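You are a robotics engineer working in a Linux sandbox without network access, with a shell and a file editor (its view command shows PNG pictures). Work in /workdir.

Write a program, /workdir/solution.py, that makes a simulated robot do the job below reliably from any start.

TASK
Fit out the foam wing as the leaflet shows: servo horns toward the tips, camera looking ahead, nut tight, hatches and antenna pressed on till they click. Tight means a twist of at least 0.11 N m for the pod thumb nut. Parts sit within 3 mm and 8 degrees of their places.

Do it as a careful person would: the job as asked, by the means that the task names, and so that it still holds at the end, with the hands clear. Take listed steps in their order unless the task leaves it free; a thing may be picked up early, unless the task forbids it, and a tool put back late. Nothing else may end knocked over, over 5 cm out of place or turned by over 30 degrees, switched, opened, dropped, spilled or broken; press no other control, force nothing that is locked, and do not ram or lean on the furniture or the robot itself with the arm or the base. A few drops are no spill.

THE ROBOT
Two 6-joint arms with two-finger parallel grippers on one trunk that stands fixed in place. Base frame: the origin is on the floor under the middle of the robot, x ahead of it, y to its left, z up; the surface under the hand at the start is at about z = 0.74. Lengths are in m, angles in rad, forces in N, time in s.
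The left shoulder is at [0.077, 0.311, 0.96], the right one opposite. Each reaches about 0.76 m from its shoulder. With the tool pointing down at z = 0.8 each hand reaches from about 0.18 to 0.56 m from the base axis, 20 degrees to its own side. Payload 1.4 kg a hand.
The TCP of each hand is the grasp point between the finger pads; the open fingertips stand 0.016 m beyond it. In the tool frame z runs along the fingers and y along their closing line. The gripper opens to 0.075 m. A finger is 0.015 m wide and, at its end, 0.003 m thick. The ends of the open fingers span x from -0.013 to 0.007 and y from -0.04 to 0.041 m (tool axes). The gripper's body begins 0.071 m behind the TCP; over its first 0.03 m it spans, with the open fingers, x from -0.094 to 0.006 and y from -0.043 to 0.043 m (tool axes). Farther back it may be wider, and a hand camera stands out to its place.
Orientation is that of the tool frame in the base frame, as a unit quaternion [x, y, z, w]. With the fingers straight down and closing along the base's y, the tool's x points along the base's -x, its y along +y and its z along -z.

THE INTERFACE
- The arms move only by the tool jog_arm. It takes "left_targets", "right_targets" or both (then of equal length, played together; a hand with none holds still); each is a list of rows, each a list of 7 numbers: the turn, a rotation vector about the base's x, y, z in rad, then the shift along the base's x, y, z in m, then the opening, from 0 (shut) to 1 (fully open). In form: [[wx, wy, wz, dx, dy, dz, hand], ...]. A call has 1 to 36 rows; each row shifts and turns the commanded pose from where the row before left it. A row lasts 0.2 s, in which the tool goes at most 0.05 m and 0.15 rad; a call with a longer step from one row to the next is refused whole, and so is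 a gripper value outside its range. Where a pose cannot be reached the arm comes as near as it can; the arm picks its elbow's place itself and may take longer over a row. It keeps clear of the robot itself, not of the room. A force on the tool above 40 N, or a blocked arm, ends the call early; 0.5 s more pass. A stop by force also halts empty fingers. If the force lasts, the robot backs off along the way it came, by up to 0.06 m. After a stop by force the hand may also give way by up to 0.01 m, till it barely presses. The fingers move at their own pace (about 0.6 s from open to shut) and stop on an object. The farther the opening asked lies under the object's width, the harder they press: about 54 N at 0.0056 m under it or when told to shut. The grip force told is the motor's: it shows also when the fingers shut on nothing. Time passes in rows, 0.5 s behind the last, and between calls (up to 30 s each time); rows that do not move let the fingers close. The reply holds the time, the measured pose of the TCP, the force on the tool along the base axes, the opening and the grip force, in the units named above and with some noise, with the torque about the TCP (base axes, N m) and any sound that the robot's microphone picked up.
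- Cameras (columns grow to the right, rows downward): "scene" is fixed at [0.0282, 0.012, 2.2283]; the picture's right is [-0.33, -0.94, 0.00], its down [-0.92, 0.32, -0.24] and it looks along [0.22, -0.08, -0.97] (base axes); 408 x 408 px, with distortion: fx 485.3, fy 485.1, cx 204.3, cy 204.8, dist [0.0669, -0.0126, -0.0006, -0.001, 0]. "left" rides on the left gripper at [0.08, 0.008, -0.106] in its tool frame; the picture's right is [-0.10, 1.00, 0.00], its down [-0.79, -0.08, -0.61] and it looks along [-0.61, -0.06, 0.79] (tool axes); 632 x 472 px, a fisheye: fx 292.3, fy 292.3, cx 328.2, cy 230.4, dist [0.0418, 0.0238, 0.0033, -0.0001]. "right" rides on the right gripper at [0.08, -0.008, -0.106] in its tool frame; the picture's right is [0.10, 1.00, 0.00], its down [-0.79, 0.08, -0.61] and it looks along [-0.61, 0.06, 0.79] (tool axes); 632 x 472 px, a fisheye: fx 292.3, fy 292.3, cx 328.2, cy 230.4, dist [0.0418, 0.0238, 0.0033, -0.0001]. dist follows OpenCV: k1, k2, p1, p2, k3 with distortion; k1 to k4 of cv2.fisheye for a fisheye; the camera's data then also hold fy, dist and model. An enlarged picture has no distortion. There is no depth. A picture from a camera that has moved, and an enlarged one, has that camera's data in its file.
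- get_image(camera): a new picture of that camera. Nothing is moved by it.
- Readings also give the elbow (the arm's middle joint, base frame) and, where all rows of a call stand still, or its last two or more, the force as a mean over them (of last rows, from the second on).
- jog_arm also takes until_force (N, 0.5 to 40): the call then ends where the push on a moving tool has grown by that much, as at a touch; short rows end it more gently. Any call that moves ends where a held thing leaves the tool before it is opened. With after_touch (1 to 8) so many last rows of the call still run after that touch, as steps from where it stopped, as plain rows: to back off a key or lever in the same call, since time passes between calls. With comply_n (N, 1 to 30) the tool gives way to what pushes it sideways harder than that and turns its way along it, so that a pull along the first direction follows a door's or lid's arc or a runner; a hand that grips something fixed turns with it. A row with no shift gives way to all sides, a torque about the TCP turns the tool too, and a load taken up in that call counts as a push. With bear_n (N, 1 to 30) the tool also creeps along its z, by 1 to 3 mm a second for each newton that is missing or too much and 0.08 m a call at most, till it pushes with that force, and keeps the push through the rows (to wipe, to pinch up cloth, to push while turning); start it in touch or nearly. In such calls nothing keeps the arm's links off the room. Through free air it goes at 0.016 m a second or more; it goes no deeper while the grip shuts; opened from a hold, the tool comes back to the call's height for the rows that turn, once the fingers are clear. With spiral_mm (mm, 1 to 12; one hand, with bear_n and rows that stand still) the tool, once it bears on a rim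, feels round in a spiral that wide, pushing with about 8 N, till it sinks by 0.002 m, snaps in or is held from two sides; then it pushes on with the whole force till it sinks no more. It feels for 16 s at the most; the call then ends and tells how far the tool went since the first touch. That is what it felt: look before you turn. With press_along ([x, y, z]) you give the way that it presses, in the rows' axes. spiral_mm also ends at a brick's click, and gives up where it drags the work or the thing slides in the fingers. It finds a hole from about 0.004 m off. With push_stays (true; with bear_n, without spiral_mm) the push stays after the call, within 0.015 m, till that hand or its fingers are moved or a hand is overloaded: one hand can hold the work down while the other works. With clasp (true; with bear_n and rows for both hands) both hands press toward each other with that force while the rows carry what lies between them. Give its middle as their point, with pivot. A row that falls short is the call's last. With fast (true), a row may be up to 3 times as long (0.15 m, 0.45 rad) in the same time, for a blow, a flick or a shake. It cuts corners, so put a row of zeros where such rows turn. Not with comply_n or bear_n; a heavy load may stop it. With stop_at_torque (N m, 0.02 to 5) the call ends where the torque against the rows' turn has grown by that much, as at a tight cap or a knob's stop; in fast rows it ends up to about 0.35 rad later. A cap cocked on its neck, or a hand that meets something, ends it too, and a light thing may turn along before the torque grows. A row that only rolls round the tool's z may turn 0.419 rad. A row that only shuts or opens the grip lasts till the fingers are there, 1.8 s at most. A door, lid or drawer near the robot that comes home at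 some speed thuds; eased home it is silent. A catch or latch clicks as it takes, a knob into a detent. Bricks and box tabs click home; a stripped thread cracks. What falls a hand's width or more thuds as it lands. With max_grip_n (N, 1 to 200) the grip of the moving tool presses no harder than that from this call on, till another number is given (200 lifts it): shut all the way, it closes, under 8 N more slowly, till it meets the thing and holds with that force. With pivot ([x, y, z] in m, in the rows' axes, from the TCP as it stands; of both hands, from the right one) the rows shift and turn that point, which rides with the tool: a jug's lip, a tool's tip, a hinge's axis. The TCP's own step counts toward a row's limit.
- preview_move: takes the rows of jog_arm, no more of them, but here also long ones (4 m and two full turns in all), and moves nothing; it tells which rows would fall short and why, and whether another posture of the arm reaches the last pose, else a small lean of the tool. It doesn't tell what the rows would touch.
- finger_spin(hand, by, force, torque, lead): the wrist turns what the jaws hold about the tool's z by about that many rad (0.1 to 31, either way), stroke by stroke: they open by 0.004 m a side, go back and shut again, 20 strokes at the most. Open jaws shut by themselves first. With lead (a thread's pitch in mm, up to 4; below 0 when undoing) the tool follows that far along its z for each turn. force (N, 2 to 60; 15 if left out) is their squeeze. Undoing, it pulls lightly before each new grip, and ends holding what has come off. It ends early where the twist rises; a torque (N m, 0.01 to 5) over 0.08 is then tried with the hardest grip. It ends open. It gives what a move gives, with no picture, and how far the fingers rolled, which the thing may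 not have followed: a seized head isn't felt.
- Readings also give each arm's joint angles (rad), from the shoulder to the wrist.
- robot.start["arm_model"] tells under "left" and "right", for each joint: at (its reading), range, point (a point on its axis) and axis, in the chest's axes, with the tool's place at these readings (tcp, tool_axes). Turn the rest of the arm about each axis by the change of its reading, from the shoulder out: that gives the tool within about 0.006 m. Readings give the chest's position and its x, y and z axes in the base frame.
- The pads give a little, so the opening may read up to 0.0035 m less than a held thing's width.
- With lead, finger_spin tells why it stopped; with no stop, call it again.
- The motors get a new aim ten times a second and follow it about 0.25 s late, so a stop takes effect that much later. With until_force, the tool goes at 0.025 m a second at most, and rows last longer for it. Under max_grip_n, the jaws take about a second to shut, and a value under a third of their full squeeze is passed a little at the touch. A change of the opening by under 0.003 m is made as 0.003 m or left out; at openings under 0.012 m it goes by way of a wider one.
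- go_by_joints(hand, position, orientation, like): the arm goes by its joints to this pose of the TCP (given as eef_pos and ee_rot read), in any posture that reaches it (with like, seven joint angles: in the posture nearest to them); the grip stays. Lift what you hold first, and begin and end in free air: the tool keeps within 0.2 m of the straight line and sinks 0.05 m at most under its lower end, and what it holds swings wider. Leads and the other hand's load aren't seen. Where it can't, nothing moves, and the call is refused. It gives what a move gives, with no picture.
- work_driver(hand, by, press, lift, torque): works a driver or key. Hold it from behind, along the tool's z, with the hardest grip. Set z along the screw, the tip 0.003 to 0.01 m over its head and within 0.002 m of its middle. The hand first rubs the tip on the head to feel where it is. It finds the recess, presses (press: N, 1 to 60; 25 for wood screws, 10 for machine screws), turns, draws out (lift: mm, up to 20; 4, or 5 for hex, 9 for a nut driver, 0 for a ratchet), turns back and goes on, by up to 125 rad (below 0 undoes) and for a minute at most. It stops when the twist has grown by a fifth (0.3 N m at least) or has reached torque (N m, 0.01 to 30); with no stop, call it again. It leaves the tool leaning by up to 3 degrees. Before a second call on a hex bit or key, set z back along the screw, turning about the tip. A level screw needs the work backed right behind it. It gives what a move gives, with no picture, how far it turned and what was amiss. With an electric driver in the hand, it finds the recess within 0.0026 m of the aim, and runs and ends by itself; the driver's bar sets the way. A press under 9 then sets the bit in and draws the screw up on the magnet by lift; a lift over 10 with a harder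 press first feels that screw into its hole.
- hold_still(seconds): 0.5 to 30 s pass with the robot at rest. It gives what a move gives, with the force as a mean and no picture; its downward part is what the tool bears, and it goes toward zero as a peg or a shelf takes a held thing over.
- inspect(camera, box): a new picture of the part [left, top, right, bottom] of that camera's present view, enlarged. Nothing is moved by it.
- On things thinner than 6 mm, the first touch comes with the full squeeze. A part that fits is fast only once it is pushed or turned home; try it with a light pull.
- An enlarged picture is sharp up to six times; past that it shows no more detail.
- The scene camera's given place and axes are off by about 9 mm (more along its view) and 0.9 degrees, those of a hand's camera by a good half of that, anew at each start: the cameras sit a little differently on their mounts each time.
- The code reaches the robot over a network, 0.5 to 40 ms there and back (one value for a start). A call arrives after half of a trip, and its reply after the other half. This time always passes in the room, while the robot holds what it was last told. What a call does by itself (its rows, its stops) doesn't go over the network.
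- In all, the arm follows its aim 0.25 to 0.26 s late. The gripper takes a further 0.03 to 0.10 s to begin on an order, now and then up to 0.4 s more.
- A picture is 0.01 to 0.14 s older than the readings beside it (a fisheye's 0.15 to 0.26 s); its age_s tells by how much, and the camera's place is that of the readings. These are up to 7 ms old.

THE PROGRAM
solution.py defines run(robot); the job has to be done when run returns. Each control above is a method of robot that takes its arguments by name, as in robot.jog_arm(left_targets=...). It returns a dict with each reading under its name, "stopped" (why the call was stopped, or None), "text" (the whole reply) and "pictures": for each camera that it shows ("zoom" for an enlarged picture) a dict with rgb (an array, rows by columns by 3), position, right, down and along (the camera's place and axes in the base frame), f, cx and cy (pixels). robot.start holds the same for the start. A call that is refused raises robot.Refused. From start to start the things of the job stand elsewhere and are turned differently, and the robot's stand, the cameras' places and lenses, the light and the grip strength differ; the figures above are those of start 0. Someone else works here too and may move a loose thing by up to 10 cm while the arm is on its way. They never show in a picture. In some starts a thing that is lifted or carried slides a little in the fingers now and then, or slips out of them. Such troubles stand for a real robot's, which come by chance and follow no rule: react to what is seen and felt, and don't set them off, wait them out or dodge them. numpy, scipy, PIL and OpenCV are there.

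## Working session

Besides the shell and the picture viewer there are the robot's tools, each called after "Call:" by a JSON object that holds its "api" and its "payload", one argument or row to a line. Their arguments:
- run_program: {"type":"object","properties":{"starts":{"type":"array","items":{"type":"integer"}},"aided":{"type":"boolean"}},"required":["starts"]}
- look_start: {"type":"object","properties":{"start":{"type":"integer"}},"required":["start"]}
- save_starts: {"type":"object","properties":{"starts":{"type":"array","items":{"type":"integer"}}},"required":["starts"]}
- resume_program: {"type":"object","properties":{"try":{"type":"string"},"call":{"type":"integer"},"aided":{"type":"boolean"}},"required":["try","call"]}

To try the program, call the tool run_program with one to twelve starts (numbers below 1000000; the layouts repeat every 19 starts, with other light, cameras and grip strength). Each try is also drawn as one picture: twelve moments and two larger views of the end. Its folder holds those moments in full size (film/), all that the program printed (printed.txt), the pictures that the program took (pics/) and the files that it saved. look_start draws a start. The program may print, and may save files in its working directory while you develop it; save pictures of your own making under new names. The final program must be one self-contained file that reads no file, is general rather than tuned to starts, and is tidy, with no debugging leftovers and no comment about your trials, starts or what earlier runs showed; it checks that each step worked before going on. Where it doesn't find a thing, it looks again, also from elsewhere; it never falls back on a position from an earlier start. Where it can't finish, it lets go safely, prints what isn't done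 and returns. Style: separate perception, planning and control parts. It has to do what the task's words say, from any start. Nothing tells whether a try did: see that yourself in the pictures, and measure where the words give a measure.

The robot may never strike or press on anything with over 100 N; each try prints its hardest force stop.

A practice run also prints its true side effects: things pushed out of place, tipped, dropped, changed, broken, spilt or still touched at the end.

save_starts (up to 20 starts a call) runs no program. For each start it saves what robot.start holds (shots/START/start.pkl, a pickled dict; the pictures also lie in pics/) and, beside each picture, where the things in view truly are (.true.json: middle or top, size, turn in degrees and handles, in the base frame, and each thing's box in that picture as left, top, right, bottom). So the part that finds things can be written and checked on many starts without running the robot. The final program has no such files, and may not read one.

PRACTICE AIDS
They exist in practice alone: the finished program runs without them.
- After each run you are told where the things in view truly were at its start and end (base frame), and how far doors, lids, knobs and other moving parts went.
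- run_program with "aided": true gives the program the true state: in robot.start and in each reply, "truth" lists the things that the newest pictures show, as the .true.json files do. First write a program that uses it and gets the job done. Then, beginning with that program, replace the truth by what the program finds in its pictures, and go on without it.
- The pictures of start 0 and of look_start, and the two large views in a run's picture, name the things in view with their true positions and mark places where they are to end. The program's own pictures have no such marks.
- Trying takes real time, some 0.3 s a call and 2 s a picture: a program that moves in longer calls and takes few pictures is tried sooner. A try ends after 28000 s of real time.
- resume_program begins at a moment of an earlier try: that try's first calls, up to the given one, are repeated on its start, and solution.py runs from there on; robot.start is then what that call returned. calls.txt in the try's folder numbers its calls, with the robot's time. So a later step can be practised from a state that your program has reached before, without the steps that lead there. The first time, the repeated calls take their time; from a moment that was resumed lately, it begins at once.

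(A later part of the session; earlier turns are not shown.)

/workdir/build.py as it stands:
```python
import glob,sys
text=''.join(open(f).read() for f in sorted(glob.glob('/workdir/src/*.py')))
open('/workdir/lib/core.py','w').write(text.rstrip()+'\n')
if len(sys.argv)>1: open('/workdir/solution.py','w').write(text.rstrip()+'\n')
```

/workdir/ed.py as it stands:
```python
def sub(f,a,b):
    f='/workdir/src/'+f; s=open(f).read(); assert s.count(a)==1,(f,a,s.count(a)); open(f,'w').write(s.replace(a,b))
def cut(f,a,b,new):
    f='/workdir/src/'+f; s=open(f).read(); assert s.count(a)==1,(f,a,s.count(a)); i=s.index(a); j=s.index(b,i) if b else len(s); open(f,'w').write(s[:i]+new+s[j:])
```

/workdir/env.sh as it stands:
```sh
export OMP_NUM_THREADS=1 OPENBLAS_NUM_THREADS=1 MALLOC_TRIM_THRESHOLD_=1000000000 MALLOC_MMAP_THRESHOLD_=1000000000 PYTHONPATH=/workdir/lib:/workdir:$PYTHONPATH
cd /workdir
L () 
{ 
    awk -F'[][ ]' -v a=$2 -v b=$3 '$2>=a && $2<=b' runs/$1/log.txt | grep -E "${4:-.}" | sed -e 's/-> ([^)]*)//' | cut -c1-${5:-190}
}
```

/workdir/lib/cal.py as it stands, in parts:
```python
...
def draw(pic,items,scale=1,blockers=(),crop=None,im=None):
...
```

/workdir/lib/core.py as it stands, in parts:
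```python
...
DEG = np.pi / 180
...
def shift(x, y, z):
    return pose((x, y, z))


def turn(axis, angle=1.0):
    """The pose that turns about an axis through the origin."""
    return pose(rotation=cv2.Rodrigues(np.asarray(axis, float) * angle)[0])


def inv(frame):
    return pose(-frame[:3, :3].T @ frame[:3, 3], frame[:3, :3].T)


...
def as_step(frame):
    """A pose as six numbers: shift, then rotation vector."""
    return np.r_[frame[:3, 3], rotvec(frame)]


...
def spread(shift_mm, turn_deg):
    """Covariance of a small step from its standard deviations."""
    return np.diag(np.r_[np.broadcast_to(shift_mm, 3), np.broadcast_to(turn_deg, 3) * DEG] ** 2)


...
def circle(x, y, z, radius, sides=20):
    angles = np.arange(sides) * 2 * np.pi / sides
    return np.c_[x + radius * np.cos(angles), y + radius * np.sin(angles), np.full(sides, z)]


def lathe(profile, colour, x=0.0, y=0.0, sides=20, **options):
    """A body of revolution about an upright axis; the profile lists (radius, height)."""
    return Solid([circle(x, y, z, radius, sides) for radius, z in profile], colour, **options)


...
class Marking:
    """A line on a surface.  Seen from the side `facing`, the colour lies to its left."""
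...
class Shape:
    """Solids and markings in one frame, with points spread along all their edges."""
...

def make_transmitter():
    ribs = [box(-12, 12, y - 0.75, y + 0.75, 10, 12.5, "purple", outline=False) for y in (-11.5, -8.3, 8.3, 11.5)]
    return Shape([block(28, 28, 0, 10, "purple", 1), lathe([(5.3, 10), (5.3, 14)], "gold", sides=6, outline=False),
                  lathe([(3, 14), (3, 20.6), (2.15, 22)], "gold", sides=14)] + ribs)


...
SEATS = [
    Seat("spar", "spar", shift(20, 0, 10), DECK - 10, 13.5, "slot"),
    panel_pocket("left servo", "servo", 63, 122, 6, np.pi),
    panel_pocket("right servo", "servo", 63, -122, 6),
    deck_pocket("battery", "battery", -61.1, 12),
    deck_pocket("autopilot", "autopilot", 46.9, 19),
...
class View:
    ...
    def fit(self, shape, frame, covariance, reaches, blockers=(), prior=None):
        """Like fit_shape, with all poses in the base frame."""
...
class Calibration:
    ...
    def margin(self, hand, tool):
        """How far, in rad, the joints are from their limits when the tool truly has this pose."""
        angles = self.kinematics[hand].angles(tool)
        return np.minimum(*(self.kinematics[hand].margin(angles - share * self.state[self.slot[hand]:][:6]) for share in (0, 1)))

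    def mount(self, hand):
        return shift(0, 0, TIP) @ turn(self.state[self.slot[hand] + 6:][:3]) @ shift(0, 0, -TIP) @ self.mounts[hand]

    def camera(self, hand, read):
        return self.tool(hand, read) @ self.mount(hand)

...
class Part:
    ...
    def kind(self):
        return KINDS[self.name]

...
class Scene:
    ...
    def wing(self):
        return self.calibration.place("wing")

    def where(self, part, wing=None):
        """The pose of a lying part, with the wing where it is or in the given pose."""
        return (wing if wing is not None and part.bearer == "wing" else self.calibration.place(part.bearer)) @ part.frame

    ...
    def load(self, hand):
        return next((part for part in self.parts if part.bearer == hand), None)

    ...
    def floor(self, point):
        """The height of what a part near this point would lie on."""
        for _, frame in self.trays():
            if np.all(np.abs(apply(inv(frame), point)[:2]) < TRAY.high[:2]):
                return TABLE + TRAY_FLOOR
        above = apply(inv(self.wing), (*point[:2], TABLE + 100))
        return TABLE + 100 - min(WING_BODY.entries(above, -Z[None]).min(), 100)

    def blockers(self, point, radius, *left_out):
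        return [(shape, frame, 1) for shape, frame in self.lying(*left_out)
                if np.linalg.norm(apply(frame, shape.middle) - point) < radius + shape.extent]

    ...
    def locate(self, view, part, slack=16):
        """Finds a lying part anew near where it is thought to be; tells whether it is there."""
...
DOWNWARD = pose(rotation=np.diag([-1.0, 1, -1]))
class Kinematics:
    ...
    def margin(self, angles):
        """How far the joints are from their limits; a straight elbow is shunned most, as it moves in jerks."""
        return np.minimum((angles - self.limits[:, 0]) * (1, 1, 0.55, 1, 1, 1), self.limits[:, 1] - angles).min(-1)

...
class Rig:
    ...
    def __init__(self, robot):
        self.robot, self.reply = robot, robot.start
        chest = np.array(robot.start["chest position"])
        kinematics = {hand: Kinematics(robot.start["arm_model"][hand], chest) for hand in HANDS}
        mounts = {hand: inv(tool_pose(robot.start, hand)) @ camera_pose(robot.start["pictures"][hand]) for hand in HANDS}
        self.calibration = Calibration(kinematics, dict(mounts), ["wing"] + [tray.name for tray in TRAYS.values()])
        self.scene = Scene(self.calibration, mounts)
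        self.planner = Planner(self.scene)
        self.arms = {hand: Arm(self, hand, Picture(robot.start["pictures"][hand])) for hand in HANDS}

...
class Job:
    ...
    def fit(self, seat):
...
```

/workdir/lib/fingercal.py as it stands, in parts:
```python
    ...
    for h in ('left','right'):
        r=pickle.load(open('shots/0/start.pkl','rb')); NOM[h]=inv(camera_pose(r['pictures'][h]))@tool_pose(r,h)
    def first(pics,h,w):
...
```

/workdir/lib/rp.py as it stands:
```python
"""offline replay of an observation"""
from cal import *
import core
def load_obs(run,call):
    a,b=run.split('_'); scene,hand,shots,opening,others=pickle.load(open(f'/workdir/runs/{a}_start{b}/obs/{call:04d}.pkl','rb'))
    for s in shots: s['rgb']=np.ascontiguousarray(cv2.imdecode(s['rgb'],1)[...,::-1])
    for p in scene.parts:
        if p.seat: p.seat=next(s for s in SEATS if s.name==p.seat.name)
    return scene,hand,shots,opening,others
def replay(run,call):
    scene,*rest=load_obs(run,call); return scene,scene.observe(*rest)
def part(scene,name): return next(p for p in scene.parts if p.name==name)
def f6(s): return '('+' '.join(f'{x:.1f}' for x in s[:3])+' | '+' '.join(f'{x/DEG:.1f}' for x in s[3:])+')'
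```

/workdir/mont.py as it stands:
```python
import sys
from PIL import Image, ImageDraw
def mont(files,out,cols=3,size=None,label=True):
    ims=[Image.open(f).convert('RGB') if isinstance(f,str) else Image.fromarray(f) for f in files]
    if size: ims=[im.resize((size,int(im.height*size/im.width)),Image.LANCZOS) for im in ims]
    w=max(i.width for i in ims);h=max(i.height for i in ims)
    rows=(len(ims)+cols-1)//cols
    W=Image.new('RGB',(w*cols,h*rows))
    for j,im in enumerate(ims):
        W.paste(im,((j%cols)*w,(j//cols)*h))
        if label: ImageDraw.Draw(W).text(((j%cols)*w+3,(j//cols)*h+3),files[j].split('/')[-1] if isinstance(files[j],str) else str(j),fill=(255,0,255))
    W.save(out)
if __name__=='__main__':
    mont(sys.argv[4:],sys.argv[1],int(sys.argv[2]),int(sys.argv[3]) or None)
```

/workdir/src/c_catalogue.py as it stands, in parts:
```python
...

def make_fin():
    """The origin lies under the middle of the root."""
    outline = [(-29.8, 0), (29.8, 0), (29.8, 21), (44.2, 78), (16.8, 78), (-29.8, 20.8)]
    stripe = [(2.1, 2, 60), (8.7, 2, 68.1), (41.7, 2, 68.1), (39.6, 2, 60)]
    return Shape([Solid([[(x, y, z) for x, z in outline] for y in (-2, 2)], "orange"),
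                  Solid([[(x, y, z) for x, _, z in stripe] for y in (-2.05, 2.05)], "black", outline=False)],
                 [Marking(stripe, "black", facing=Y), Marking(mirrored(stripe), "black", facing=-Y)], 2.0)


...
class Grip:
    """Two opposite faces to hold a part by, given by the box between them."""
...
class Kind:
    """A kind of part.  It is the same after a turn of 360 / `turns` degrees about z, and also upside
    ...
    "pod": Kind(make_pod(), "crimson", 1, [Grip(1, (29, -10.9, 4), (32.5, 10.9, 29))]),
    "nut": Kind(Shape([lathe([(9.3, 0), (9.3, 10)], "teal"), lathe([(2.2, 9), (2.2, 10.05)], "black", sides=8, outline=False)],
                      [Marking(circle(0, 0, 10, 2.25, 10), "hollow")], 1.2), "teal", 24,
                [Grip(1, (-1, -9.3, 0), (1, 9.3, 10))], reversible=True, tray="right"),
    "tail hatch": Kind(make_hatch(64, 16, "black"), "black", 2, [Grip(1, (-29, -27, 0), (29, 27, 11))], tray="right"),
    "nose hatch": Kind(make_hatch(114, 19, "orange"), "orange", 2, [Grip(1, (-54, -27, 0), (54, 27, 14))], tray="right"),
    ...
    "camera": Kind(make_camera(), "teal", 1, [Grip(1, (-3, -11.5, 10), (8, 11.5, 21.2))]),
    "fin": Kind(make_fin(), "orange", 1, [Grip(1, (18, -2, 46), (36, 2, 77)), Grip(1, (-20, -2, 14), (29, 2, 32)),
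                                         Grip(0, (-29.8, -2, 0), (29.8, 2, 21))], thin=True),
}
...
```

View /workdir/v/a.png

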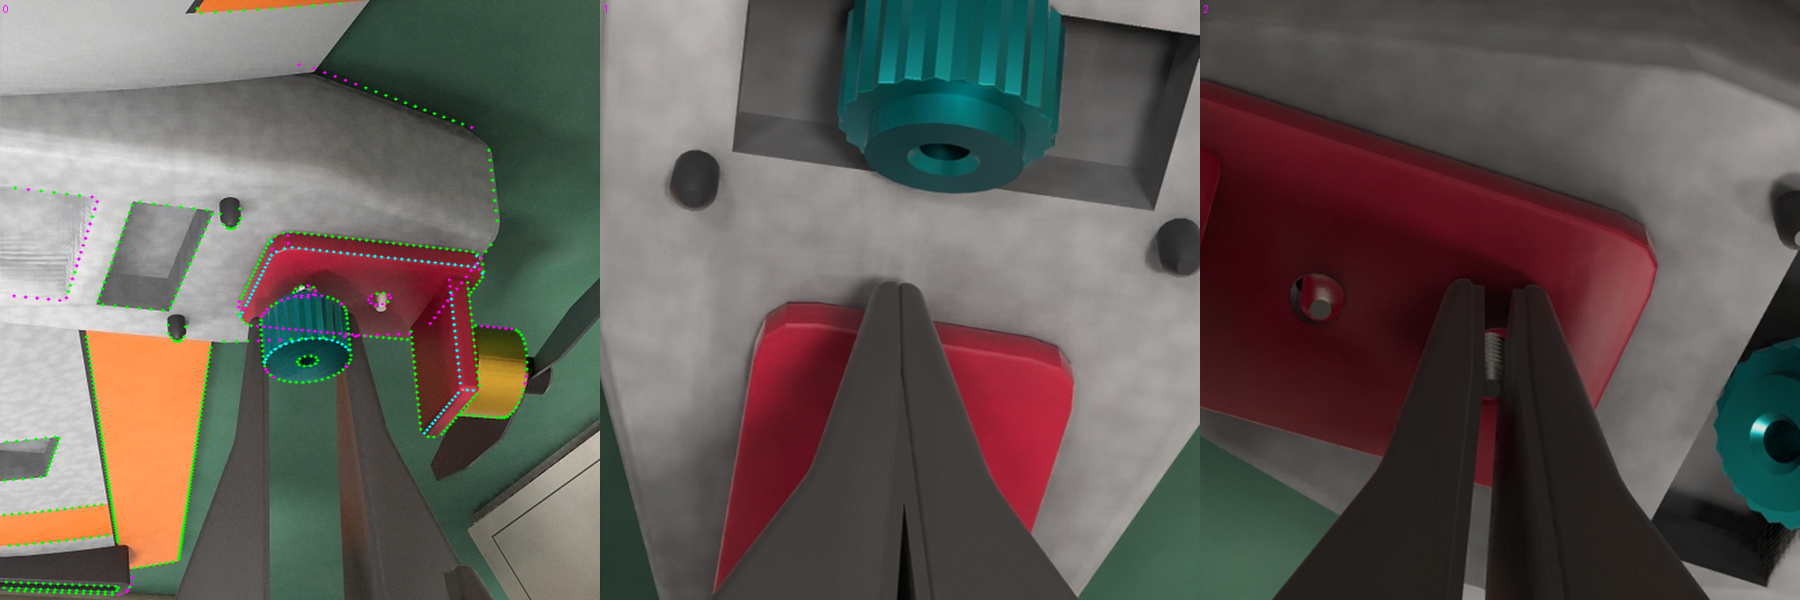

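```bash
cd /workdir; source env.sh; python3 - <<'EOF'
from rp import *
import mont,pickle
st=pickle.load(open('shots/0/start.pkl','rb')); print([np.round(j['range'],2).tolist() for j in st['arm_model']['right']['joints']] if 'joints' in st['arm_model']['right'] else st['arm_model']['right'].keys())
def nut(r,h): return Shape([lathe([(r,3),(r,h)],'teal'),lathe([(6.5,0),(6.5,3)],'teal',sides=14,creases=False),lathe([(2.2,h-1),(2.2,h+0.05)],'black',sides=8,outline=False)],[Marking(circle(0,0,h,2.25,10),'hollow')],1.2)
for run,c in (('021_16',88),('021_16',91),('021_16',94),('021_0',85)):
    sc,v=replay(run,c); p=part(sc,'nut'); sc.locate(v,p); fr=sc.where(p); out=[]
    for r in (8.7,9,9.3):
        g=shift(*fr[:2,3],sc.floor(fr[:3,3])); f=v.fit(nut(r,12),g,spread((6,6,6),0.5),(3,1.5,0.8,0.5)); out.append('r%.1f dz %.1f s%.2f'%(r,f.frame[2,3]-g[2,3],f.support))
    print(run,c,*out)
sc,v=replay('022_0',105); v.blockers=v.blockers[:1]; ims=[]
for r in (8.7,9,9.3):
    f=v.fit(nut(r,12),sc.wing@shift(108,0,34.4),spread(6,3),(3,1.5,0.8)); print(r,f6(as_step(inv(sc.wing)@f.frame)),f.support)
ims=[]
for run,c in (('021_13',68),('021_13',104),('021_13',56)):
    sc,v=replay(run,c); p=part(sc,'transmitter'); g=sc.wing@SEATS[7].frame if p.lies else v.camera@inv(sc.calibration.mount(v.hand))@p.frame
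    ims.append(draw(v.pictures[0],[(p.kind.shape,inv(v.camera)@g)],1,[]))
mont.mont(ims,'v/a.png',3,632)
EOF
```

```text
dict_keys(['at', 'range', 'point', 'axis', 'slides', 'tcp', 'tool_axes'])
021_16 88 r8.7 dz 2.4 s0.60 r9.0 dz -2.4 s0.62 r9.3 dz -7.7 s0.62
021_16 91 r8.7 dz 1.8 s0.65 r9.0 dz -3.3 s0.64 r9.3 dz -8.4 s0.64
021_16 94 r8.7 dz 2.1 s0.65 r9.0 dz -3.1 s0.65 r9.3 dz -8.4 s0.65
021_0 85 r8.7 dz 2.3 s0.66 r9.0 dz 3.2 s0.21 r9.3 dz -0.7 s0.20
8.7 (104.7 6.2 38.6 | -1.5 0.4 0.5) 0.699402704582577
9 (106.1 2.6 36.3 | -0.7 0.7 -0.5) 0.6835129813959967
9.3 (107.1 -0.3 34.6 | -0.2 1.2 -1.3) 0.6554416664986966
```

View /workdir/v/a.png

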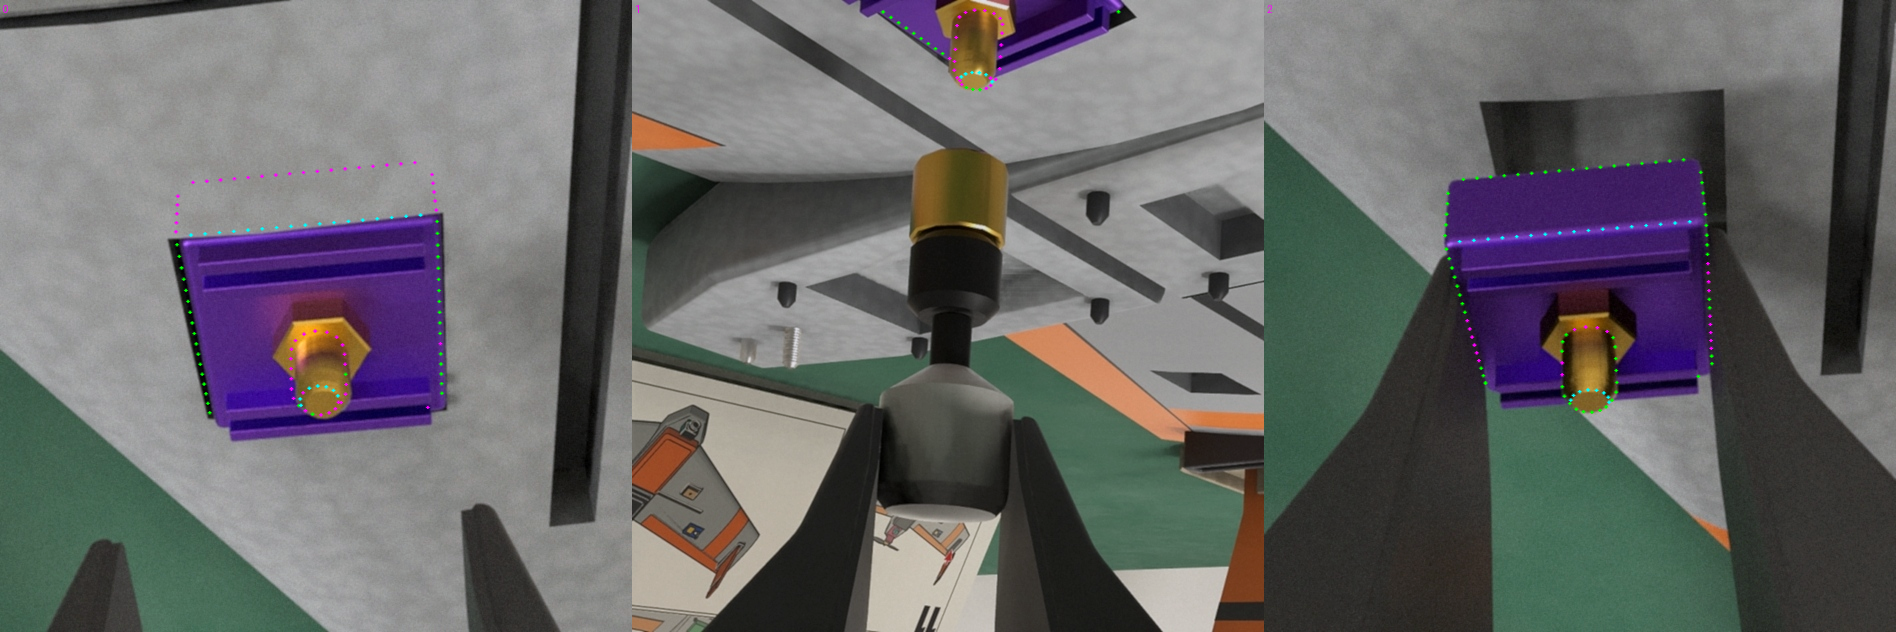

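```bash
cd /workdir; source env.sh; python3 - <<'EOF'
from ed import *
cut('c_catalogue.py','    "nut": Kind(','    "tail hatch"','''    "nut": Kind(make_nut(), "teal", 24, [Grip(1, (-1, -8.85, 3), (1, 8.85, 12))], tray="right"),
''')
sub('c_catalogue.py','def make_fin():','''def make_nut():
    return Shape([lathe([(8.85, 3), (8.85, 12)], "teal"), lathe([(6.5, 0), (6.5, 3)], "teal", sides=14, creases=False),
                  lathe([(2.2, 11), (2.2, 12.05)], "black", sides=8, outline=False)],
                 [Marking(circle(0, 0, 12, 2.25, 10), "hollow")], 1.2)


def make_fin():''')
sub('c_catalogue.py','''[Grip(1, (18, -2, 46), (36, 2, 77)), Grip(1, (-20, -2, 14), (29, 2, 32)),
                                         Grip(0, (-29.8, -2, 0), (29.8, 2, 21))], thin=True)''','''[Grip(1, (18, -2, 46), (36, 2, 77)), Grip(0, (-29.8, -2, 0), (29.8, 2, 21))],
                thin=True)''')
EOF
python3 build.py; python3 - <<'EOF'
from rp import *
import pickle
st=pickle.load(open('shots/0/start.pkl','rb')); print(np.round(st['arm_model']['right']['range'],2).tolist())
sc,v=replay('022_0',105); C=sc.calibration
for wx in (0,-30,-60):
  print(wx,[ (h,round(float(C.margin('right',shift(wx,0,0)@sc.wing@shift(108,0,55)@turn(Z,h*DEG)@DOWNWARD)),2)) for h in range(-180,181,30)])
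print(sc.wing[:3,3])
EOF
```

```text
[[-2.58, 3.02], [-1.54, 2.06], [0.0, 0.0], [0.03, 3.05], [-1.54, 1.54], [0.03, 3.11], [-2.06, 2.06]]
0 [(-180, -0.72), (-150, -0.96), (-120, -0.38), (-90, 0.17), (-60, 0.39), (-30, 0.28), (0, 0.2), (30, 0.17), (60, 0.23), (90, 0.33), (120, 0.38), (150, -0.16), (180, -0.72)]
-30 [(-180, -0.69), (-150, -0.99), (-120, -0.41), (-90, 0.15), (-60, 0.51), (-30, 0.42), (0, 0.36), (30, 0.34), (60, 0.38), (90, 0.45), (120, 0.41), (150, -0.13), (180, -0.69)]
-60 [(-180, -0.66), (-150, -1.02), (-120, -0.44), (-90, 0.12), (-60, 0.61), (-30, 0.54), (0, 0.48), (30, 0.47), (60, 0.49), (90, 0.55), (120, 0.45), (150, -0.09), (180, -0.66)]
[ 381.29 -113.61  740.  ]
```

```bash
cd /workdir; source env.sh; wc src/*.py
```

```text
   101    311   2598 src/a_base.py
   160   1008   8592 src/b_shapes.py
   341   2469  18189 src/c_catalogue.py
   204   1378  11096 src/d_fit.py
   267   1788  14346 src/e_search.py
   130    815   6800 src/f_calibration.py
   315   2116  17276 src/g_scene.py
   159   1085   8601 src/h_arm.py
   355   2481  20665 src/i_plan.py
   163    737   7638 src/j_arm.py
   293   1518  14063 src/k_job.py
  2488  15706 129864 total
```

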